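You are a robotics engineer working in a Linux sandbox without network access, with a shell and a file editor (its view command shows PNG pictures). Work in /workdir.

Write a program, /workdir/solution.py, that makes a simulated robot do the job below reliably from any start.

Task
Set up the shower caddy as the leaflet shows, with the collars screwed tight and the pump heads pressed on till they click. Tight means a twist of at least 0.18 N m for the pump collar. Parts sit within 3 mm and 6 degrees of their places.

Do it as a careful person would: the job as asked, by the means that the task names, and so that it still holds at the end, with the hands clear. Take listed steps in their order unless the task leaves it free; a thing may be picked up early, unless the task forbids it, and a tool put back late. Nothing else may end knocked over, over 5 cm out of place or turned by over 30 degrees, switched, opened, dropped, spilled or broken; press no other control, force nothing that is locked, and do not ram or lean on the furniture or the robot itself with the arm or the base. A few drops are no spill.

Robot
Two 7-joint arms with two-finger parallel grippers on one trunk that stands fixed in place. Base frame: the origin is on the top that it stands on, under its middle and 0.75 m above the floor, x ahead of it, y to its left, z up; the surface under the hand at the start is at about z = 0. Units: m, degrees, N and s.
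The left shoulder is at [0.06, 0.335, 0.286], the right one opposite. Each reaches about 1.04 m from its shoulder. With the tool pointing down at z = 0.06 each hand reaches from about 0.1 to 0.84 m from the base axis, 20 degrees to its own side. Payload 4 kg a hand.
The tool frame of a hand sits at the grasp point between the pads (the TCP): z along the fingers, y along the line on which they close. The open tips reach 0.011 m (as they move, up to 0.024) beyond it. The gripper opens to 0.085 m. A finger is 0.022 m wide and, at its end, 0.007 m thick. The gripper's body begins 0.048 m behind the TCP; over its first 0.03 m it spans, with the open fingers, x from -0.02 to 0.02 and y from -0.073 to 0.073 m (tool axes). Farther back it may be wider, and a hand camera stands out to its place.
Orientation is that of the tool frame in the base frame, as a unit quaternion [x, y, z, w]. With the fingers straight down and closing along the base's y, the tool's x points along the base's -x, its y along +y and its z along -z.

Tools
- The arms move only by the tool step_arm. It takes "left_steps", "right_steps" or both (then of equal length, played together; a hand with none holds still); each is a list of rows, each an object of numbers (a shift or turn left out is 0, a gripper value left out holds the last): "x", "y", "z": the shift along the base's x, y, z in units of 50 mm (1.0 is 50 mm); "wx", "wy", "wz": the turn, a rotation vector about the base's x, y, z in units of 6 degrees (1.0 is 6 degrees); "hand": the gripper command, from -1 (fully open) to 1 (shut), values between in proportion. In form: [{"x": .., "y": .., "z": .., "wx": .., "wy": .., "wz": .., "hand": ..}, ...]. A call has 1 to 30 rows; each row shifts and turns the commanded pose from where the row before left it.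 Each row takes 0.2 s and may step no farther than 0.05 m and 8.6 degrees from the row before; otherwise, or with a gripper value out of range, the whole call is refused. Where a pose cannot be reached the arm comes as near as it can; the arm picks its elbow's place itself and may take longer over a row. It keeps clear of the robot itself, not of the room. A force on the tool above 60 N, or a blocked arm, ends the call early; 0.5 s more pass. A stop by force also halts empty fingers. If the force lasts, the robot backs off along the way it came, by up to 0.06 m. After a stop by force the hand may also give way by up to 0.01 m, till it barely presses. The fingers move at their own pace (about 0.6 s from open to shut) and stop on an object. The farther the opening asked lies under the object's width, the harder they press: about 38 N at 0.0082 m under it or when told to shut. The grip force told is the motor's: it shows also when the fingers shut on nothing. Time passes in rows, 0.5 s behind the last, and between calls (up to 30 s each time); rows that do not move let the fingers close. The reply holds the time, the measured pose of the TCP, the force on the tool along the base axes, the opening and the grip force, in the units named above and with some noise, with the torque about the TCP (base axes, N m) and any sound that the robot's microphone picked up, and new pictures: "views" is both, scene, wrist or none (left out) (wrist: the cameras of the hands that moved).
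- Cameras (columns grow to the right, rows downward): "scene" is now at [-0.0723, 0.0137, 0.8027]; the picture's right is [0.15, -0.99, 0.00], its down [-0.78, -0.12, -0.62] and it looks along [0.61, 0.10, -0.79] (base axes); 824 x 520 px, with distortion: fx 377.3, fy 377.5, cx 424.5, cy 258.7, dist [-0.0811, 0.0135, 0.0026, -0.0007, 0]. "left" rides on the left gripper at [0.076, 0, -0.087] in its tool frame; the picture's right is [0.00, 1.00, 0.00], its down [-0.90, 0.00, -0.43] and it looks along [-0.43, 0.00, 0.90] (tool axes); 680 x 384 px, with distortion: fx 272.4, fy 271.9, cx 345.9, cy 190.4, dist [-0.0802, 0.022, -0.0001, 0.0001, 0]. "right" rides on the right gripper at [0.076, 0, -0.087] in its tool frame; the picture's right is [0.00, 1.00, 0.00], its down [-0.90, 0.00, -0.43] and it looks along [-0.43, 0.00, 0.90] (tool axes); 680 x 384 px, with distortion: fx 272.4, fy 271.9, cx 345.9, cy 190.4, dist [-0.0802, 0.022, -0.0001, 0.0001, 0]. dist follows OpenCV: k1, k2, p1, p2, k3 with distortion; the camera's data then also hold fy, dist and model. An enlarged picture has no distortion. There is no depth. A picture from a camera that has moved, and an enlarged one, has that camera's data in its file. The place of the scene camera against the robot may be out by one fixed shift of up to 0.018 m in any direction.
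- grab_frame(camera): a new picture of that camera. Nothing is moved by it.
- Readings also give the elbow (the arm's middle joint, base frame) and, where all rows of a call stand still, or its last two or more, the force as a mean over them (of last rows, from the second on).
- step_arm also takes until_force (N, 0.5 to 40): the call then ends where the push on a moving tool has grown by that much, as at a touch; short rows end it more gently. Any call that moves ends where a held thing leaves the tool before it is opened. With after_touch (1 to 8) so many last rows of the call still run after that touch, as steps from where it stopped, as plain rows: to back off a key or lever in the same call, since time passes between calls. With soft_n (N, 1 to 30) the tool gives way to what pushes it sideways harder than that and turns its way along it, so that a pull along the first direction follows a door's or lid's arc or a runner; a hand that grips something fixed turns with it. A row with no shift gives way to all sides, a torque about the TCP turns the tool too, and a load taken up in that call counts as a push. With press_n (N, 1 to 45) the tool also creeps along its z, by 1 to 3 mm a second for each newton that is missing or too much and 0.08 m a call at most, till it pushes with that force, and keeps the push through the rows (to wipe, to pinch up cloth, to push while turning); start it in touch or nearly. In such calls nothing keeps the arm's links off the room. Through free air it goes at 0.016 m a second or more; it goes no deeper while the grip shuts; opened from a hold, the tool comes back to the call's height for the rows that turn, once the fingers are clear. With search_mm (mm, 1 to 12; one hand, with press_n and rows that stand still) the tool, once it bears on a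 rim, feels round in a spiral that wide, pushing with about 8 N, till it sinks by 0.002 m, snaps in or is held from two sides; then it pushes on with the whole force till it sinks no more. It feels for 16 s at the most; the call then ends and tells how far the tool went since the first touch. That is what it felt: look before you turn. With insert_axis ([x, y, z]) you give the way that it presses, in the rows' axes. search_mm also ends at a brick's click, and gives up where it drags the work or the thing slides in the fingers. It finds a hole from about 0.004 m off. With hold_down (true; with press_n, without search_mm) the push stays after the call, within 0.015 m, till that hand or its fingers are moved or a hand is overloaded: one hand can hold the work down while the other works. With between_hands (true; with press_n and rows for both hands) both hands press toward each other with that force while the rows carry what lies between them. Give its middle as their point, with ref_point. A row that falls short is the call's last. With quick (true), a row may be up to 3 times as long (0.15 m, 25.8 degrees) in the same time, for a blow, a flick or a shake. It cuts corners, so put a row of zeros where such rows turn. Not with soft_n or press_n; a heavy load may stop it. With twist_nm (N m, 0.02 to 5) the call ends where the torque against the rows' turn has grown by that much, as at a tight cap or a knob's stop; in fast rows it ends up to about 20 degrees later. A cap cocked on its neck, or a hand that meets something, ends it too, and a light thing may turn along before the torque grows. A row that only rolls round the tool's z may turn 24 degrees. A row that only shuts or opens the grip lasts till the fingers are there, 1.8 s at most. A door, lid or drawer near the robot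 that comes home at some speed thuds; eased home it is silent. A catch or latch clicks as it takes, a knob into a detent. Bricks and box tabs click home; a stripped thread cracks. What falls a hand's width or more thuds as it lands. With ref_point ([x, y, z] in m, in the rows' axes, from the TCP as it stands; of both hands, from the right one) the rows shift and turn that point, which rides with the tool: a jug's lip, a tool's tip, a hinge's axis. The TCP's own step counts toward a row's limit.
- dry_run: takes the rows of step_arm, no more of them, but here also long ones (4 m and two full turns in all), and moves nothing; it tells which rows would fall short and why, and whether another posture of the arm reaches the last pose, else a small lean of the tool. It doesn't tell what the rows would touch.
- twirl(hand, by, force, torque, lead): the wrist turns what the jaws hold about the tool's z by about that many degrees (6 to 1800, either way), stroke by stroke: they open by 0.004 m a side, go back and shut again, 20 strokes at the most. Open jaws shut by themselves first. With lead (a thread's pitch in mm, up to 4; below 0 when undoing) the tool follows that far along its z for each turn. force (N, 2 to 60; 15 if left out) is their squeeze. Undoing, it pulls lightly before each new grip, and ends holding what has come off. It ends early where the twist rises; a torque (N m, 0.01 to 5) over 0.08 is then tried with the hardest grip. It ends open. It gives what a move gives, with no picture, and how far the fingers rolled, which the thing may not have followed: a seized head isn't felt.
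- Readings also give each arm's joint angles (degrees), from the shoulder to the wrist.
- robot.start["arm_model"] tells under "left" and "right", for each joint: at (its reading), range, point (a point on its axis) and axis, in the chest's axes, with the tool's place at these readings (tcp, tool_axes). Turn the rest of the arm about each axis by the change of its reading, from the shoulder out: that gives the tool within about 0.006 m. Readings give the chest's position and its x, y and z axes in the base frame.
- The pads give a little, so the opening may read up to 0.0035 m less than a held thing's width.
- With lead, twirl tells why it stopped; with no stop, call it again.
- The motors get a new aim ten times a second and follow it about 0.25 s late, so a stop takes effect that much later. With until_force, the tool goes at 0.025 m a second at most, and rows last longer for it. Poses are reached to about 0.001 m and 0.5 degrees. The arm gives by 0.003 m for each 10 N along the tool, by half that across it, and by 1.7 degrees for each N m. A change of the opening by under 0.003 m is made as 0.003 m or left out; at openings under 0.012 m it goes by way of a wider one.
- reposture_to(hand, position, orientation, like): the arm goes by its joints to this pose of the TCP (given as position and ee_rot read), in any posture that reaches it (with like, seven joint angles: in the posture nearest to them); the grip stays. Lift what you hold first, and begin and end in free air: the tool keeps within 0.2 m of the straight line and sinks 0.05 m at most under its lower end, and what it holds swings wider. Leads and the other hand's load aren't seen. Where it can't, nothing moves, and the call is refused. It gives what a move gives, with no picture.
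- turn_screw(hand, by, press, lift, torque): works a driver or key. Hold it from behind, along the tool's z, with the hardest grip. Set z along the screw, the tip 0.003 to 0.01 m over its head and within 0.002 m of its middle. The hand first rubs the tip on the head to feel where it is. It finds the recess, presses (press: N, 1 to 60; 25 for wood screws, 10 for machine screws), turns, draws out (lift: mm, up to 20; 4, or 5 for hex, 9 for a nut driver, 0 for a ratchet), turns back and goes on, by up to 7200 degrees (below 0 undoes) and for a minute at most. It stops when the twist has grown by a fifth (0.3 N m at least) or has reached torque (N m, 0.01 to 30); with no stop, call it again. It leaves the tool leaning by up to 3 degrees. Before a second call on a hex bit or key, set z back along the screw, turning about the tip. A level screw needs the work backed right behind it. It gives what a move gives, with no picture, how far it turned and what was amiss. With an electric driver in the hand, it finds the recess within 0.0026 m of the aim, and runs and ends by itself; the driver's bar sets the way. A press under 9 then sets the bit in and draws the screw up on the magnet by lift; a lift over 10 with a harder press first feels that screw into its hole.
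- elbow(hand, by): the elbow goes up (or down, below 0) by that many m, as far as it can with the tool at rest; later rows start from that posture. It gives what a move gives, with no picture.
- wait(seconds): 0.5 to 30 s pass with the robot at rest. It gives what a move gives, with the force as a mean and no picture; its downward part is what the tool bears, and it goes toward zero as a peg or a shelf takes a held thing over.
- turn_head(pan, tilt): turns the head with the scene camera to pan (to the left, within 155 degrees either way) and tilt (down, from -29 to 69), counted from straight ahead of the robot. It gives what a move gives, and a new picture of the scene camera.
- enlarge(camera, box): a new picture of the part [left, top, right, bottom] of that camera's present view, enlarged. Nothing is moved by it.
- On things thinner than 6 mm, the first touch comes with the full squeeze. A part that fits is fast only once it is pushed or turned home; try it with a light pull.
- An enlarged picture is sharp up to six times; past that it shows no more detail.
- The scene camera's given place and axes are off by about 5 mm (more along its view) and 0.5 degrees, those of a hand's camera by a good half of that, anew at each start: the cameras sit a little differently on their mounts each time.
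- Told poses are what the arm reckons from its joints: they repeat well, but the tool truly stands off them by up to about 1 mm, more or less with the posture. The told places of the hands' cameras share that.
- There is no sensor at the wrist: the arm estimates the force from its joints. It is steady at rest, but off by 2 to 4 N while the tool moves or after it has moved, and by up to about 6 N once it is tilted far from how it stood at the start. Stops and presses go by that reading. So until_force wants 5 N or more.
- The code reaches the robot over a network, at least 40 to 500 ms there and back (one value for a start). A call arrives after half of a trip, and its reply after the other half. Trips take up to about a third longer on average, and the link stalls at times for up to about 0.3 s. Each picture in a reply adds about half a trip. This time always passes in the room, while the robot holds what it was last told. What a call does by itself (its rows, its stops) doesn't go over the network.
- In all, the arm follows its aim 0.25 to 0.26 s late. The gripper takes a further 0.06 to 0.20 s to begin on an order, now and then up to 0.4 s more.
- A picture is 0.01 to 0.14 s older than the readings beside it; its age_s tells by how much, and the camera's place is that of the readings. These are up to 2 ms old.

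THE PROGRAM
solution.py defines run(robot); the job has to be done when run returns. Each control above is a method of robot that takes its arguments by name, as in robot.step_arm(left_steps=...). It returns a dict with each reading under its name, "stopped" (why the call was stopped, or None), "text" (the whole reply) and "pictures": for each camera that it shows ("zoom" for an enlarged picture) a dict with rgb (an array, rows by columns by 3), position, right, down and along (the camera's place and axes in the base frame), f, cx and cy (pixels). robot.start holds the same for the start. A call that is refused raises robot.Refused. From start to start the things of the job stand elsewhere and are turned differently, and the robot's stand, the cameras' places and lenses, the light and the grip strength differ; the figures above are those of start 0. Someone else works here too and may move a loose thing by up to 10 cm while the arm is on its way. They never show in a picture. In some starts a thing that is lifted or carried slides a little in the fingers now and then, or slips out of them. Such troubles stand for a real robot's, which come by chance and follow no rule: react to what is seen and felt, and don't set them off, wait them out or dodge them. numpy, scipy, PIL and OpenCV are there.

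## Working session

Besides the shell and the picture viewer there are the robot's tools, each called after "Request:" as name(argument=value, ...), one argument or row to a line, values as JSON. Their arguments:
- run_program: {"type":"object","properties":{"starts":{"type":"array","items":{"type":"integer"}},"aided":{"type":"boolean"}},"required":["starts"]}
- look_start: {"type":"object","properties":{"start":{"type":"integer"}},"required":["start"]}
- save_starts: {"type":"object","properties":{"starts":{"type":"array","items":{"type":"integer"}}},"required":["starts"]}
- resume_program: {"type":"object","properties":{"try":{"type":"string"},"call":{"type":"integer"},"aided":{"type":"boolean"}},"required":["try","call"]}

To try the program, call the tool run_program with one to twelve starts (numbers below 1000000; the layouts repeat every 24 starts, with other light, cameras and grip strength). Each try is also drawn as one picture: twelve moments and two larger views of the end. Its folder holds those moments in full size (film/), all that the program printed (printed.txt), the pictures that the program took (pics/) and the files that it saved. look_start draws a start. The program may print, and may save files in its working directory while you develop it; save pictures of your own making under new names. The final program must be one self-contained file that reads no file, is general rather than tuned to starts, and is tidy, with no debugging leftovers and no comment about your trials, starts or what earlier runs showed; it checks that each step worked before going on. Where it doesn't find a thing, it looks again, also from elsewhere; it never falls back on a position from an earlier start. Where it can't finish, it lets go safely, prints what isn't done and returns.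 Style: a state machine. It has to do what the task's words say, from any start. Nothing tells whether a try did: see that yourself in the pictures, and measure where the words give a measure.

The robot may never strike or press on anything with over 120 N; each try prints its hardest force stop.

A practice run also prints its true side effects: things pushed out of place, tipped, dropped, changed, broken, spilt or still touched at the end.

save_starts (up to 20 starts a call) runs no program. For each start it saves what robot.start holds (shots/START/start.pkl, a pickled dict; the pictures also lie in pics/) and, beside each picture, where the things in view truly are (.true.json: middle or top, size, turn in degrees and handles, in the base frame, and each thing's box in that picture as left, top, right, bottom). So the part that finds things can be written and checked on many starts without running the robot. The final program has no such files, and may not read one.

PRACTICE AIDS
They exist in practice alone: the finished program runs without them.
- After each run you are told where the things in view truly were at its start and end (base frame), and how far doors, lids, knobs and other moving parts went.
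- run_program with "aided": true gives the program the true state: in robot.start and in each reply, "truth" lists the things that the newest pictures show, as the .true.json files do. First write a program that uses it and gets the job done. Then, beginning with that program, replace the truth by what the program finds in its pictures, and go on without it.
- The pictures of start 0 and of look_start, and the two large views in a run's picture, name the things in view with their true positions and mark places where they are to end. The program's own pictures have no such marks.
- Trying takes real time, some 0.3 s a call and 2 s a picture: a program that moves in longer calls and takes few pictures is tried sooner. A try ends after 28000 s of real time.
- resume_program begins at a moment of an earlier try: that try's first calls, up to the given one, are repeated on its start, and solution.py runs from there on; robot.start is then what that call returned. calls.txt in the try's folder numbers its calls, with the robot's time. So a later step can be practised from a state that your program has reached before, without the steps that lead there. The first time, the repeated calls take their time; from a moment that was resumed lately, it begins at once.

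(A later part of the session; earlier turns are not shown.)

```bash
cd /workdir && cat src/d_search.py
```

```text
# ------------------------------------------------------------ finding things

BACKGROUND = frozenset(("table", "wood", "floor", "other"))
RANDOM = np.random.default_rng(0)
UPRIGHT = np.eye(3)[None]
ON_ANY_FACE = np.array([np.eye(3), turn(X, 90), turn(X, -90), turn(Y, 90), turn(Y, -90), turn(X, 180)])


@dataclass(eq=False)
class Thing:
    name: str
    shape: Shape
    rests: np.ndarray = None  # the few ways in which a fixture can stand; a part may lie anyhow
    pose: np.ndarray = None
    sure: bool = False
    last: np.ndarray = None  # where it was when it was lost

    def lose(self):
        self.last, self.pose, self.sure = self.middle, None, False

    @property
    def solids(self):
        return self.shape.solids.moved(self.pose)

    @property
    def middle(self):
        return apply(self.pose, self.shape.middle)


def solids_of(things):
    return sum((thing.solids for thing in things if thing.pose is not None), Solids())


def thinned(rows, count):
    return rows[RANDOM.permutation(len(rows))[:count]].astype(np.float32)


class Surroundings:
    """The known things as they bear on the search for one more."""

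    def __init__(self, shape, others):
        self.doubt = 0.1 if "wood" in shape.colours else 0.5  # how much another part's colour speaks against
        self.solids = solids_of(others)
        self.alike = solids_of(t for t in others if t.shape.colours & shape.colours).grown(2 * MM)
        self.boards = solids_of(t for t in others if "wood" in t.shape.colours)

    def heights(self, points):
        """Height of the table or board under each point."""
        low = self.boards.only(self.boards.poses[:, 2, 3] < 0.01)
        over = low.distances(points * (1, 1, 0) + 0.005 * Z) < 0
        return (over * 2 * low.halves[:, 2:]).max(0, initial=0)

    def awkwardness(self, hulls):
        """How far each set of hull points floats in the air or sinks into table and boards."""
        points = hulls.reshape(-1, 3)
        gap, sunk = (np.minimum(solids.near(points, 0.01).distances(points).min(0, initial=1), points[:, 2])
                     .reshape(len(hulls), -1).min(1) for solids in (self.solids, self.boards))
        return np.clip(gap - 2 * MM, 0, 0.02) + np.maximum(-sunk - 1.5 * MM, 0)


class Patch:
    """A square cut of one view round a place, holding what speaks for a shape at two levels of blur."""
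    SIZE = 128

    def __init__(self, view, shape, around, middle, radius):
        along, distance = unit(middle - view.eye), norm(middle - view.eye)
        right = unit(np.cross(view.pose[:3, 1], along))
        pose = frame(view.eye, np.c_[right, np.cross(along, right), along])
        self.back, self.focal = inverse(pose), self.SIZE / 2 * distance / radius
        ticks = (np.arange(self.SIZE) + 0.5 - self.SIZE / 2) / self.focal
        rays = np.stack([*np.meshgrid(ticks, ticks), np.ones((self.SIZE,) * 2)], -1)
        points = apply(pose, rays * distance)
        pixels, depths = view.project(points)
        inside = view.contains(pixels) & (depths > 0.5 * distance)
        coarse = points[::2, ::2].reshape(-1, 3)

        def first_hit(solids):
            apart = norm(np.cross(solids.poses[:, :3, 3] - view.eye, along)) - norm(solids.halves)
            hits = solids.only(apart < 2 * radius).entries(view.eye, coarse).min(0, initial=9)
            return np.kron(hits.reshape(self.SIZE // 2, -1), np.ones((2, 2))) * distance

        def cut(image):
            width = 2 * int(view.focal[0] / self.focal / 2 + 0.3) + 1
            return sample(cv2.blur(image, (width, width)) if width > 1 else image, pixels).astype(np.float32)

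        depth = np.where(inside, first_hit(around.solids + view.robot) + 4 * MM, 0)
        depth[[0, -1]] = depth[:, [0, -1]] = 0
        colour = cut(view.chance(shape.colours))
        ground = cut(view.chance(BACKGROUND - shape.colours))
        region = colour - ground - around.doubt * (1 - colour - ground)
        explained = first_hit(around.alike) < 8 * distance
        region = np.minimum(region, np.where(explained, -0.1, 1))
        layers = np.dstack([np.log(cut(view.rgb) + 25), 0.4 * colour])
        layers = cv2.GaussianBlur(layers, (0, 0), 0.6)
        gx, gy = (cv2.Sobel(layers, -1, *order) / 8 for order in ((1, 0), (0, 1)))
        grain = np.dstack([(gx * gx - gy * gy).sum(2), (2 * gx * gy).sum(2)])
        grain *= (np.where(explained, 0.3, 1) / (norm(grain) + 0.06 ** 2)).astype(np.float32)[..., None]
        self.depth = depth.astype(np.float32).ravel()
        self.regions = [cv2.GaussianBlur(region, (0, 0), s).astype(np.float32).ravel() for s in (2.5, 0.8)]
        self.grains = [(cv2.GaussianBlur(grain, (0, 0), s) * gain).reshape(-1, 2).T.copy()
                       for s, gain in ((3, 1.5), (1, 1))]
        self.share = (depth > distance - radius)[32:96, 32:96].mean()

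    def look_up(self, x, y, z):
        """Index of each point's pixel and whether the point shows there."""
        scale = np.float32(self.focal) / np.maximum(z, 0.01)
        column, row = (np.clip(c * scale + self.SIZE / 2, 0, self.SIZE - 1).astype(np.int32) for c in (x, y))
        index = row * self.SIZE + column
        return index, z < self.depth[index]

    def tally(self, poses, skin, edges, level):
        """For each pose: colour evidence, area in view, edge evidence and edges in view."""
        local = (self.back @ poses).astype(np.float32)
        rows, origin = np.moveaxis(local[:, :3, :3], 1, 0), local[:, :3, 3].T[..., None]
        eye = inverse(local)[:, :3, 3].astype(np.float32)

        def lean(points, normals):
            return eye @ normals.T - (points * normals).sum(1)

        x, y, z = rows @ skin[:, :3].T + origin
        index, shows = self.look_up(x, y, z)
        area = np.maximum(lean(skin[:, :3], skin[:, 3:6]), 0) / np.sqrt(x * x + y * y + z * z) * skin[:, 6]
        area *= shows / np.maximum(area.sum(1, keepdims=True), skin[:, 6].sum() / 4)
        colour = (area * self.regions[level][index]).sum(1)
        barrel = ~edges[:, 6:9].any(1)
        points = edges[:, :3] + 0.75 * edges[:, 12:13] * (edges[:, 6:9] + edges[:, 9:12])
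        x, y, z = rows @ points.T + origin
        tx, ty = rows[:2] @ edges[:, 3:6].T
        length = np.sqrt(tx * tx + ty * ty) + 1e-6
        tx, ty, swell = tx / length, ty / length, edges[:, 12] * barrel
        index, shows = self.look_up(x - swell * ty, y + swell * tx, z - 2 * swell)
        seen = shows * length * (barrel | (lean(points, edges[:, 6:9]) > 0) | (lean(points, edges[:, 9:12]) > 0))
        even, odd = self.grains[level]
        edge = (seen * (even[index] * (ty * ty - tx * tx) - odd[index] * 2 * tx * ty)).sum(1)
        whole = 0.55 * len(edges)
        return np.array([colour, area.sum(1), edge / whole, seen.sum(1) / whole])


@dataclass
class Finding:
    pose: np.ndarray
    score: float
    colour: float  # from -1 to 1: how well the colour fits where the thing shows
    edge: float  # from 0 to 1: how well its edges show
    seen: float  # in how many whole views it shows
    support: float = 0.0  # from 0 to 1: how well the edges fit at full resolution

    @property
    def merit(self):
        return self.score * self.support


def best_views(views, around, middle, radius, count=4):
    """The few views that show a place largest and least hidden, from different sides."""
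    probes = middle + 0.5 * radius * np.vstack([np.eye(3), -np.eye(3)[:2]])
    worth = np.zeros(len(views))
    for i, view in enumerate(views):
        shown = view.contains(view.project(probes)[0])
        if shown.any():
            shown &= ~(around.solids + view.robot).hide(view.eye, probes)
            worth[i] = shown.mean() ** 2 * min(view.focal[0] * radius / norm(view.eye - middle), 50)
    sights, chosen = np.array([view.eye for view in views]) - middle, []
    while len(chosen) < count and worth.max() > 0:
        chosen.append(worth.argmax())
        worth *= np.minimum(0.1 + angle_between(sights, sights[chosen[-1]]) / 30, 1)
        worth[chosen] = 0
    return [views[i] for i in chosen]


class Search:
    """Hill climbing over many guesses of one thing's pose near a place."""
    ROUNDS = ((50, 10, 0.16, 0), (24, 16, 0.1, 0), (14, 24, 0.07, 0), (10, 32, 0.04, 1), (6, 40, 0.025, 1),
              (3, 50, 0.012, 1))  # guesses kept, tries for each, step size, level of sharpness

    def __init__(self, thing, views, around, middle, spread):
        self.thing, self.shape, self.around = thing, thing.shape, around
        self.middle, self.spread = middle, spread
        self.views = best_views(views, around, middle, self.shape.radius)
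        patches = (Patch(view, self.shape, around, middle, 1.15 * self.shape.radius + 1.5 * spread)
                   for view in self.views)
        self.patches = [patch for patch in patches if patch.share > 0.1]
        self.skin, self.edges = thinned(self.shape.skin, 150), thinned(self.shape.edges, 260)
        self.hull = self.shape.hull[ConvexHull(self.shape.hull).vertices]

    def tally(self, poses, level):
        return sum((patch.tally(poses, self.skin, self.edges, level) for patch in self.patches),
                   np.zeros((4, len(poses))))

    def scores(self, poses, level):
        colour, _, edge, _ = self.tally(poses, level)
        score = (self.shape.trust * colour + 1.5 * edge) / max(len(self.patches), 1) ** 0.5
        if self.thing.rests is None:
            score += 0.12 * poses[:, 2, 2] - self.around.awkwardness(apply(poses, self.hull)) / 0.02
        return score

    def guesses(self, count):
        if self.thing.rests is None:
            rests = ON_ANY_FACE[np.maximum(RANDOM.integers(-4, 6, count), 0)]
            tilts = RANDOM.normal(size=(count, 3)) * RANDOM.choice([0, 0, 0.2, 0.2, 0.5], (count, 1))
            rests = rotation_of(tilts) @ rests
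        else:
            rests = self.thing.rests[RANDOM.integers(len(self.thing.rests), size=count)]
        poses = frame(rotation=turn(Z, RANDOM.uniform(0, 360, count)) @ rests)
        middles = self.middle + RANDOM.normal(size=(count, 3)) * self.spread / 2
        poses[:, :3, 3] = middles - spin(poses, self.shape.middle)
        floor = 0
        if self.thing.rests is None:
            floor = self.around.heights(middles) * RANDOM.choice([0, 1, 1], count)
            aloft = self.middle[2] - self.shape.radius > 0.012 or len(self.around.solids.near(self.middle[None], 0.02))
            lowest = apply(poses, self.hull)[..., 2].min(1)
            floor = np.where(aloft & (RANDOM.random(count) < 0.3), np.maximum(lowest, 0), floor)
            poses[:, 2, 3] += floor - lowest
        else:
            poses[:, 2, 3] -= apply(poses, self.hull)[..., 2].min(1) - self.hull[:, 2].min()
        return poses

    def varied(self, poses, tries, size):
        steps = RANDOM.normal(size=(len(poses), tries, 6)) * size * RANDOM.uniform(0.3, 1.3, (len(poses), tries, 1))
        steps[:, 0] = 0
        steps[..., :3] *= 0.7 * self.shape.radius
        if self.thing.rests is None:
            steps[:, ::2, 2:5] = 0
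        else:
            steps[..., 2:5] = 0
        centre = frame(self.shape.middle)
        return nudged((poses @ centre)[:, None], steps) @ inverse(centre)

    def best(self, known=()):
        poses = np.concatenate([self.guesses(1500), np.reshape(known, (-1, 4, 4))])
        scores = self.scores(poses, 0)
        scores[1500:] = np.inf
        body = frame(self.shape.solids.poses[0, :3, 3])
        flips = body @ frame(rotation=turn(np.eye(3), np.full(3, 180))) @ inverse(body)
        for keep, tries, size, level in self.ROUNDS:
            poses = poses[np.argsort(-scores)[:keep]]
            if keep == 10:
                poses = np.concatenate([poses, poses[0] @ flips[0 if self.thing.rests is None else 2:]])
            tried = self.varied(poses, tries, size)
            scores = self.scores(tried.reshape(-1, 4, 4), level).reshape(-1, tries)
            poses, scores = tried[np.arange(len(tried)), scores.argmax(1)], scores.max(1)
        return self.judge(poses[scores.argmax()])

    def judge(self, pose):
        colour, area, edge, edges = self.tally(pose[None], 1)[:, 0]
        return Finding(pose, self.scores(pose[None], 1)[0], colour / (area + 0.05), edge / (edges + 0.05), area)

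    def laid_flat(self, pose):
        """The pose set down on its nearest face, if it is close to that."""
        up = np.round(pose[2, :3])
        if angle_between(up, pose[2, :3]) > 9:
            return None
        body = frame(self.shape.middle)
        flat = nudged(pose @ body, np.r_[0, 0, 0, np.cross(pose[:3, :3] @ up, Z)]) @ inverse(body)
        hull = apply(flat, self.hull)
        drop = hull[:, 2].min() - self.around.heights(hull.mean(0)[None])[0]
        flat = shifted(flat, -drop * Z)
        return flat if abs(drop) < 5 * MM and self.around.awkwardness(apply(flat, self.hull)[None]) == 0 else None

    def fitted(self, pose, level):
        """Fit the edges at full resolution and judge the outcome; level keeps height and tilt."""
        size, solids = max(self.shape.radius / 0.06, 1), self.around.solids
        doubt = (4 * size, 4 * size, 0.002, 0.001, 0.001, 6) if level else (4 * size, 4 * size, 3 * size, 6, 6, 8)
        reaches = size * np.array([4, 2.5, 1.5, 1.2])
        finding = self.judge(refine(self.shape, pose, self.views, solids, doubt, reaches, axes=np.eye(3)))
        finding.support, _ = edge_support(self.shape, finding.pose, self.views, solids, 0.6 * size)
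        return finding

    def polished(self, pose):
        finding = self.fitted(pose, self.thing.rests is not None and pose[2, 2] > 0.99)
        flat = self.laid_flat(finding.pose) if self.thing.rests is None else None
        flat = flat is not None and self.fitted(flat, True)
        return flat if flat and flat.support > 0.8 * finding.support else finding


class Table:
    """The outline of the table top, from a picture that shows it whole."""

    def __init__(self, view):
        mask = cv2.morphologyEx((view.chance(["table"]) > 0.6).astype(np.uint8), cv2.MORPH_OPEN, np.ones((7, 7)))
        patches = cv2.findContours(mask, cv2.RETR_EXTERNAL, cv2.CHAIN_APPROX_SIMPLE)[0]
        largest = max(map(cv2.contourArea, patches))
        rays = view.rays(np.vstack([p[:, 0] for p in patches if cv2.contourArea(p) > 0.03 * largest]).astype(float))
        rays = rays[rays[:, 2] < -0.2]
        self.sides = ConvexHull((view.eye - rays * view.eye[2] / rays[:, 2:])[:, :2]).equations

    def inset(self, points):
        """How far each point lies inside the outline."""
        return -(points[..., :2] @ self.sides[:, :2].T + self.sides[:, 2]).max(-1)


def likely_places(thing, views, around, table, count):
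    """Places where the views agree on the thing's colour and no known thing explains it."""
    shape = thing.shape
    size = np.sqrt(shape.skin[:, 6].sum() / 4) * MM
    step = np.clip(size / 4, 0.006, 0.02)
    heights = [shape.middle[2]] if thing.rests is not None else np.arange(0.012, 0.03 + shape.radius, 0.018)
    grid = np.stack(np.meshgrid(np.arange(0.05, 1.1, step), np.arange(-0.85, 0.75, step), heights), -1).reshape(-1, 3)
    grid = grid[table.inset(grid) > (-0.04 if thing.rests is None else 0.03)]
    evidence, inside = np.zeros((2, len(views), len(grid)), np.float32)
    for i, view in enumerate(views):
        pixels, depths = view.project(grid)
        inside[i] = shown = view.contains(pixels)
        if shown.any():
            width = int(np.clip(0.6 * size * view.focal[0] / np.median(depths[shown]), 2, 150))
            x, y = pixels[shown].astype(int).T
            evidence[i, shown] = cv2.blur(view.chance(shape.colours), (width, width))[y, x]
    keep = ((evidence - 0.25) * inside).max(0) > 0
    keep &= evidence.sum(0) > 0.12 * inside.sum(0)
    grid, evidence, inside = grid[keep], evidence[:, keep], inside[:, keep] > 0
    votes = np.zeros(len(grid))
    for view, seen, shown in zip(views, evidence, inside):
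        for some in np.array_split(np.flatnonzero(shown), shown.sum() // 1000 + 1):
            some = some[np.isinf(around.alike.entries(view.eye, grid[some]).min(0, initial=np.inf))]
            some = some[~(around.solids + view.robot).hide(view.eye, grid[some])]
            votes[some] += seen[some] - 0.2
    places = []
    while len(places) < count and votes.max(initial=0) > 0.1:
        places.append(grid[votes.argmax()])
        votes[norm(grid - places[-1]) < np.clip(0.8 * shape.radius, 0.025, 0.09)] = 0
    return places


def find(thing, views, others, table, count=4):
    """The best finding of the thing anywhere in the views, or None."""
    around = Surroundings(thing.shape, others)
    spread = max(0.25 * thing.shape.radius, 0.008)
    searches = (Search(thing, views, around, place, spread)
                for place in likely_places(thing, views, around, table, count))
    rough = sorted(((search.best(), search) for search in searches), key=lambda pair: -pair[0].score)
    findings = [search.polished(finding.pose) for finding, search in rough[:3]
                if finding.score >= rough[0][0].score * 0.6]
    return max(findings, key=lambda finding: finding.merit, default=None)
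```

```bash
cd /workdir && cat src/e_robot.py src/g_world.py
```

```text
# ---------------------------------------------------------- driving the robot

DOWN = np.diag([1.0, -1.0, -1.0])  # fingers down, hand camera on the side away from the robot
POST = Solids(frame((0, 0, 0.4)), (0.065, 0.065, 0.4), [True])


class Setback(Exception):
    """A step did not work; the state machine looks again and tries anew."""


def rod(start, end, radius):
    along = unit(end - start)
    across = unit(np.cross(along, (0.3, 0.5, 0.1)))
    pose = frame((start + end) / 2, np.c_[across, np.cross(along, across), along])
    return Solids(pose, (radius, radius, norm(end - start) / 2 + 0.7 * radius), [True])


def hand_command(opening):
    return float(np.clip(1 - 2 * opening / OPEN, -1, 1))


class Arm:
    """One arm with its gripper and hand camera, and its latest readings."""

    def __init__(self, name, robot):
        self.name, self.robot = name, robot
        self.load = None  # the thing in the fingers
        self.hold = None  # its pose in the tool frame
        self.held_width = 0.0  # the opening when it was taken
        self.heard = ""  # the sounds during its calls
        self.read(robot.start)
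        self.kinematics = Kinematics(name, robot.start, self.tool)
        self.home = frame((0.40, 0.46 * self.kinematics.side, 0.41), DOWN)
        self.camera = Camera()
        self.lens = View(robot.start["pictures"][name], self.camera)
        self.told_mount = inverse(self.tool) @ self.lens.told

    def read(self, reply):
        value = {key[len(self.name) + 1:]: np.array(v) for key, v in reply.items() if key.startswith(self.name + "_")}
        self.tool = frame(value["position"], Rotation.from_quat(value["ee_rot"]).as_matrix())
        self.width = float(np.clip(value["width"], 0, OPEN))
        self.force, self.moment = value["ft_force"], value["moment"]
        self.joints, self.elbow = value["joint angles"], value["elbow"]

    @property
    def opening(self):
        return round(self.width, 3)

    @property
    def has_load(self):
        return self.width > max(self.held_width - 0.008, 0.5 * self.held_width)

    def check_load(self):
        if not self.has_load:
            raise Setback("it has slipped out of the fingers")

    @property
    def mount(self):
        return self.told_mount @ self.camera.mount

    def solids_at(self, tool, elbow=None):
        elbow = self.kinematics.elbows(tool) if elbow is None else elbow
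        return (hand_shape(self.opening).solids.moved(tool) + rod(self.kinematics.shoulder, elbow, 0.06)
                + rod(elbow, self.kinematics.wrist(tool), 0.055))

    @property
    def solids(self):
        return self.solids_at(self.tool, self.elbow)

    def call(self, control, **arguments):
        reply = getattr(self.robot, control)(**arguments)
        self.read(reply)
        self.heard += " ".join(line for line in reply["text"].splitlines() if line.startswith("heard"))
        if self.load:
            self.load.pose = self.tool @ self.hold
        return reply

    def step(self, rows, **options):
        """Play rows, in as many calls as it takes, till one is stopped."""
        for first in range(0, len(rows), 30):
            reply = self.call("step_arm", **{self.name + "_steps": rows[first:first + 30]}, **options)
            if reply["stopped"]:
                break
        return reply

    def follow(self, poses, opening=None, settle=1):
        """Move through free air; anything that stops the move is a setback."""
        rows = as_rows(self.tool, poses) + [{} for _ in range(settle)]
        if opening is not None:
            rows[0]["hand"] = hand_command(opening)
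        reply = self.step(rows)
        if reply["stopped"]:
            raise Setback(f"the {self.name} arm was stopped: {reply['stopped']}")

    def straight(self, goal, stride=0.03, **options):
        self.follow(paced(self.tool, goal, stride=stride), **options)

    def error(self, goal):
        """How far the tool is off a pose, counting a degree as two millimetres."""
        twist = difference(goal, self.tool)
        return norm(twist[:3]) + 2 * MM * np.degrees(norm(twist[3:]))

    def feel(self, goal, axis, force=6):
        """Line up with a pose along an axis and go there slowly. True if something was met on the way."""
        length = max((goal - self.tool)[:3, 3] @ axis, MM)
        left = np.r_[np.arange(0, min(length, 0.03), 0.003), np.arange(0.03, length, 0.005)][::-1]
        poses = shifted(goal, -left[:, None] * axis)
        reply = self.step(as_rows(self.tool, [*paced(self.tool, poses[0], stride=0.01), *poses[1:]]), until_force=force)
        return bool(reply["stopped"])

    def push_down(self, force, seconds, **options):
        self.step([{} for _ in range(round(seconds / 0.2))], press_n=force, insert_axis=[0, 0, -1], **options)

    def grip(self, opening):
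        self.step([{"hand": hand_command(opening)}, {}])

    def raise_elbow(self):
        sunk = self.kinematics.elbows(self.tool)[2] - self.elbow[2]
        if sunk > 0.02:
            self.call("elbow", hand=self.name, by=float(sunk))

    def reposture(self, goal):
        """Go by the joints, into the posture that the plans count on."""
        self.call("reposture_to", hand=self.name, position=goal[:3, 3].tolist(),
                  orientation=Rotation.from_matrix(goal[:3, :3]).as_quat().tolist(),
                  like=self.kinematics.solve(goal)[0].tolist())

    def box_round(self, points):
        """The part of the hand camera's picture that shows the points, or None."""
        self.lens.told = self.tool @ self.told_mount
        pixels, _ = self.lens.project(points)
        low, high = np.maximum(pixels.min(0), 0), np.minimum(pixels.max(0), self.lens.size)
        if (high - low).min() < 4:
            return None
        half = np.maximum((high - low) / 2 + 3, self.lens.size / 11)
        middle = np.clip((low + high) / 2, np.minimum(half, self.lens.size / 2),
                         np.maximum(self.lens.size - half, self.lens.size / 2))
        return np.r_[np.maximum(middle - half, 0), np.minimum(middle + half, self.lens.size)].astype(int).tolist()


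class Rig:
    """Both arms and the head."""

    def __init__(self, robot):
        self.robot = robot
        self.arms = [Arm(name, robot) for name in ("left", "right")]
        self.scene = Camera()

    def other(self, arm):
        return self.arms[arm is self.arms[0]]

    @property
    def solids(self):
        trunk = Solids(frame((0, 0, 0.15)), (0.065, 0.065, 0.15), [True])
        return (self.arms[0].solids + self.arms[1].solids + trunk).grown(MM)

    def overview(self):
        return View(self.robot.turn_head(pan=0, tilt=56)["pictures"]["scene"], self.scene, self.solids)

    def shoot(self, arm, points=None):
        """A picture from a hand camera, enlarged round the points if there are any."""
        box = None if points is None else arm.box_round(points)
        if box is None:
            picture = self.robot.grab_frame(camera=arm.name)["pictures"][arm.name]
        else:
            picture = self.robot.enlarge(camera=arm.name, box=box)["pictures"]["zoom"]
        return View(picture, arm.camera, self.solids)


def dome(middle, radius):
    """Points on the upper half of a sphere."""
    directions = np.array(list(itertools.product((-1, 0, 1), (-1, 0, 1), (0, 1))), float)
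    return middle + radius * unit(directions)


# -------------------------------------------------- what is known of the table

CEILING = Solids(frame((0.5, 0, 0.135)), (0.9, 0.9, 0.135), [False])  # over all things, till the tall ones are known
SURE = 0.42  # the edge support from which a finding is believed


def levelled(pose, height):
    return frame(np.r_[pose[:2, 3], height], turn(Z, heading(pose[:3, 0])))


class World:
    """The things on the table, and the ways and looks that keep them known."""

    def __init__(self, rig, parts):
        self.rig, self.parts = rig, parts
        self.caddy = Thing("caddy", caddy_shape(), UPRIGHT)
        self.rack = Thing("rack", rack_shape(), UPRIGHT)
        self.tray = Thing("tray", tray_shape(stocked=True), UPRIGHT)
        self.leaflet = Thing("leaflet", leaflet_shape(), np.array([np.eye(3), turn(Y, -101.7)]))
        self.tub = Thing("tub", tub_shape(), UPRIGHT)
        self.fixtures = [self.caddy, self.rack, self.tray, self.leaflet, self.tub]
        self.placed = []  # the parts that ride with the caddy
        self.views = []  # pictures taken since anything was last moved
        self.unknown, self.table = CEILING, None

    def others(self, *things):
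        return [thing for thing in self.fixtures + self.parts if thing.pose is not None and thing not in things]

    def obstacles(self, *without):
        return solids_of(self.others(*without)) + self.unknown + POST

    def space(self, arm, *without):
        """The room that an arm has once the other is parked."""
        other = self.rig.other(arm)
        return Space(arm, self.obstacles(*without) + other.solids_at(other.home))

    def move_caddy(self, pose):
        for part in self.placed:
            part.pose = pose @ inverse(self.caddy.pose) @ part.pose
        self.caddy.pose = pose

    def park(self, arm):
        if arm.error(arm.home) > 0.02:
            if not self.travel(arm, arm.home, tries=200):
                raise Setback(f"the {arm.name} arm has no clear way back")
            if np.abs(arm.joints - arm.kinematics.solve(arm.home)[0]).max() > 25:
                arm.reposture(arm.home)

    def travel(self, arm, goal, opening=None, tries=40):
        """Go to a pose round all known things; the other arm parks if it is idle. False if there is no way."""
        other = self.rig.other(arm)
        if goal is not arm.home and not other.load:
            self.park(other)
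        arm.raise_elbow()
        load = apply(arm.hold, arm.load.shape.cloud) if arm.load else np.zeros((0, 3))
        space = Space(arm, self.obstacles(arm.load) + other.solids)
        route = plan_route(space, arm.tool, arm.joints, goal, opening or arm.opening, load, tries)
        if route:
            arm.follow(route.poses, opening)
        return bool(route)

    def look(self, middle, radius, distance, slants, arms=None, probes=None, variety=0.0, ignore=()):
        """Add a picture of a place from a new side."""
        probes = dome(middle, 0.4 * radius) if probes is None else probes
        taken = [view.pose for view in self.views if norm(view.eye - middle) < 1.3 * distance
                 and view.contains(view.project(probes)[0]).mean() > 0.7]
        hiders = solids_of(self.others(*ignore)) + POST
        options = (viewpoints(arm, self.space(arm, arm.load), hiders, middle, probes, distance, slants, taken, variety)
                   for arm in arms or [arm for arm in self.rig.arms if arm.load] or self.rig.arms)
        for _, arm, tool in itertools.islice(heapq.merge(*options, key=lambda option: option[0]), 8):
            if self.travel(arm, tool, None if arm.load else OPEN, tries=10):
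                self.views.append(self.rig.shoot(arm, dome(middle, radius)))
                return

    def place_fixture(self, thing, views, count):
        finding = find(thing, views, self.others(thing), self.table, count)
        if finding is None:
            raise Setback(f"the {thing.name} is not to be seen")
        thing.pose = finding.pose

    def calibrate(self, views, hiders=Solids(), **options):
        flat = self.fixtures[:3]
        for thing, pose in zip(flat, calibrate([(t.shape, t.pose) for t in flat], views, hiders, **options)):
            thing.pose = pose

    def survey_fixtures(self):
        """Find the caddy, the boards and what else stands about, and correct the cameras' mounts by them."""
        rig, flat = self.rig, self.fixtures[:3]
        for thing in self.fixtures:
            thing.pose = None
        self.views, overview = [], rig.overview()
        rig.scene.balance([overview])
        self.table = Table(overview)
        for thing in flat:
            self.place_fixture(thing, [overview], 5)
        rough = [thing.middle * (1, 1, 0) + 0.03 * Z for thing in flat]
        first_guess = self.caddy.pose
        for arm, board in zip(rig.arms, sorted(rough[1:], key=lambda place: -place[1])):
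            for place, slants in ((rough[0], (3, 12, 22)), (board, (3, 12, 22)), (board, (25, 33)), (board, (25, 33))):
                self.look(place, 0.17, 0.48, slants, [arm], ignore=flat)
            arm.camera.balance([view for view in self.views if view.camera is arm.camera])
        for thing in flat:
            thing.pose = None
        for thing in flat:
            self.place_fixture(thing, self.views, 4)
        self.calibrate(self.views)
        rig.scene.mount[:3, 3] += overview.told[:3, :3].T @ (self.caddy.pose - first_guess)[:3, 3]
        self.calibrate(self.views + [overview], reaches=(16, 12, 8, 5, 3))
        self.table = Table(overview)
        for thing in (self.leaflet, self.tub):
            self.place_fixture(thing, self.views + [overview], 8)
        self.unknown = Solids(frame((0.5, 0, 0.08)), (0.9, 0.9, 0.08), [False])
        for arm in rig.arms[::-1]:
            for _ in range(3):
                self.look(self.caddy.middle, 0.17, 0.32, (10, 22, 33), [arm], variety=3, ignore=flat)
        self.calibrate(self.views)
        self.tray.shape = tray_shape()

    def survey_parts(self):
        """Note where the parts are: those with holders by their holders, the others by their looks."""
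        holders = {"tube": [self.rack.pose @ at(0, y, 116) for y in (-75, 0, 75)],
                   "head": [self.rack.pose @ at(125, y, 22) for y in (-75, 0, 75)]}
        slots = [self.tray.pose @ at(0, y, 4, 90) for y in (-75, 0, 75)]
        for part in self.parts:
            if part.name in holders:
                part.pose, part.sure = holders[part.name].pop(), True
            elif part.name.endswith("plate"):
                around = Surroundings(part.shape, self.others())
                findings = [Search(part, self.views, around, apply(slot, part.shape.middle), 0.005).judge(slot)
                            for slot in slots]
                part.pose, part.sure = max(findings, key=lambda finding: finding.colour).pose, True
        for part in sorted(self.parts, key=lambda part: (part.name == "collar", -part.shape.radius)):
            if part.pose is None:
                self.note(part, find(part, self.views, self.others(), self.table, 6 if part.name == "collar" else 3))
        self.unknown = Solids()
        for arm in self.rig.arms:
            for x in (-80, 100):
                self.look(apply(self.caddy.pose, np.array([x, 0, CADDY_TOP]) * MM), 0.11, 0.2, (10, 22, 33), [arm],
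                          variety=3, ignore=[self.caddy])
        self.calibrate(self.views, self.obstacles(*self.fixtures[:3]), reaches=(3, 2, 1.5, 1.5))

    def relocate_caddy(self):
        """Find the caddy anew, with all that it holds."""
        self.views, riders = [], [self.caddy, *self.placed]
        self.unknown = Solids(frame(self.caddy.middle), (0.27, 0.27, 0.16), [True])
        try:
            for slants in ((3, 12, 22), (22, 33), (22, 33)):
                self.look(self.caddy.middle, 0.27, 0.45, slants, ignore=riders)
        finally:
            self.unknown = Solids()
        finding = find(self.caddy, self.views, self.others(*riders), self.table, 4)
        if finding is None or finding.support < 0.2:
            raise Setback("the caddy is not to be seen")
        self.move_caddy(levelled(finding.pose, 0))

    def note(self, part, finding):
        plausible = finding is not None and finding.support > 0.2 and finding.colour > 0
        part.pose = finding.pose if plausible else None
        part.sure = plausible and finding.support > SURE

    def examine(self, part):
        """Look at a supposed part closely from two sides, and find its pose anew."""
        middle, radius = part.middle, part.shape.radius
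        for slants in ((3, 12, 22, 33), (22, 33, 45)):
            self.look(middle, 1.3 * radius + 0.015, 0.22 + radius, slants, ignore=[part])
        search = Search(part, self.views, Surroundings(part.shape, self.others(part)), middle, max(0.25 * radius, 0.008))
        self.note(part, max((search.polished(search.best(known).pose) for known in ([part.pose], [], [])),
                            key=lambda finding: finding.merit))

    def unseen(self, hints):
        """Points of the table that no picture shows, with how likely a lost part is to lie at each."""
        grid = np.array(list(itertools.product(spaced(0.05, 1.0, 0.02), spaced(-0.8, 0.8, 0.02), [0.02])))
        solids = solids_of(self.others()) + POST
        grid = grid[(self.table.inset(grid) > 0) & (solids.distances(grid).min(0) > 0.005)]
        worth = np.max([np.exp(-norm((grid - hint)[:, :2]) / 0.12) for hint in hints], 0)
        for view in self.views:
            pixels, depths = view.project(grid)
            shown = view.contains(pixels, 10) & (view.focal[0] / depths > 600)
            shown[shown] = ~(solids + view.robot).hide(view.eye, grid[shown])
            worth[shown] *= 0.1
        return grid, worth

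    def seek(self, part, hints, looks=10):
        """Look for a part that is missing or doubtful, first near the hints, then wherever nothing has been seen."""
        tried = []
        for _ in range(looks):
            if part.pose is not None and all(norm(part.middle - place) > 0.02 for place in tried):
                tried.append(part.middle)
                self.examine(part)
                if part.sure:
                    return
            part.pose = None
            grid, worth = self.unseen(hints)
            near = norm(grid[:, None] - grid[np.argsort(-worth)[:150]]) < 0.11
            best = near[:, (worth @ near).argmax()]
            probes = grid[RANDOM.choice(np.flatnonzero(best), 40, p=worth[best] / worth[best].sum())]
            self.look(probes.mean(0), 0.18, 0.38, (3, 15, 28, 42), probes=probes)
            self.note(part, find(part, self.views, self.others(), self.table, 6))
        part.pose = None
        raise Setback(f"the {part.name} is not to be found")

    def sight(self, thing, view, doubt, reaches=(4, 2.5, 1.5, 1.2), axes=None, start=None):
        """Fit a thing to one picture, starting from where it should be."""
        around = Surroundings(thing.shape, self.others(thing))
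        pose = refine(thing.shape, thing.pose if start is None else start, [view], around.solids, doubt, reaches, axes)
        finding = Search(thing, [view], around, apply(pose, thing.shape.middle), 0.002).judge(pose)
        finding.support, finding.seen = edge_support(thing.shape, pose, [view], around.solids)
        return finding

    def sight_load(self, arm, view):
        """Measure how the load sits in the fingers. It counts as having slid only where that fits clearly better."""
        part, axes = arm.load, arm.tool[:3, :3]
        firm = self.sight(part, view, (0.3, 0.3, 0.3, 0.3, 0.3, 0.3), (2, 1.5, 1.2), axes)
        slides = [(x, 0, z, 0, tilt, 0) for x, z, tilt in itertools.product((-4, 0, 4), (0, 4, 9), (-8, 0, 8))]
        pad = at(z=tip_reach(arm.opening) / MM - 8)
        starts = arm.tool @ nudged(pad, np.array(slides) * np.repeat([MM, np.radians(1)], 3)) @ inverse(pad) @ arm.hold
        loose = max((self.sight(part, view, (3, 0.4, 3, 0.7, 5, 0.7), axes=axes, start=start) for start in starts),
                    key=lambda finding: finding.support)
        finding = loose if loose.support > firm.support + 0.06 else firm
        part.pose, arm.hold = finding.pose, inverse(arm.tool) @ finding.pose
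        return finding
```

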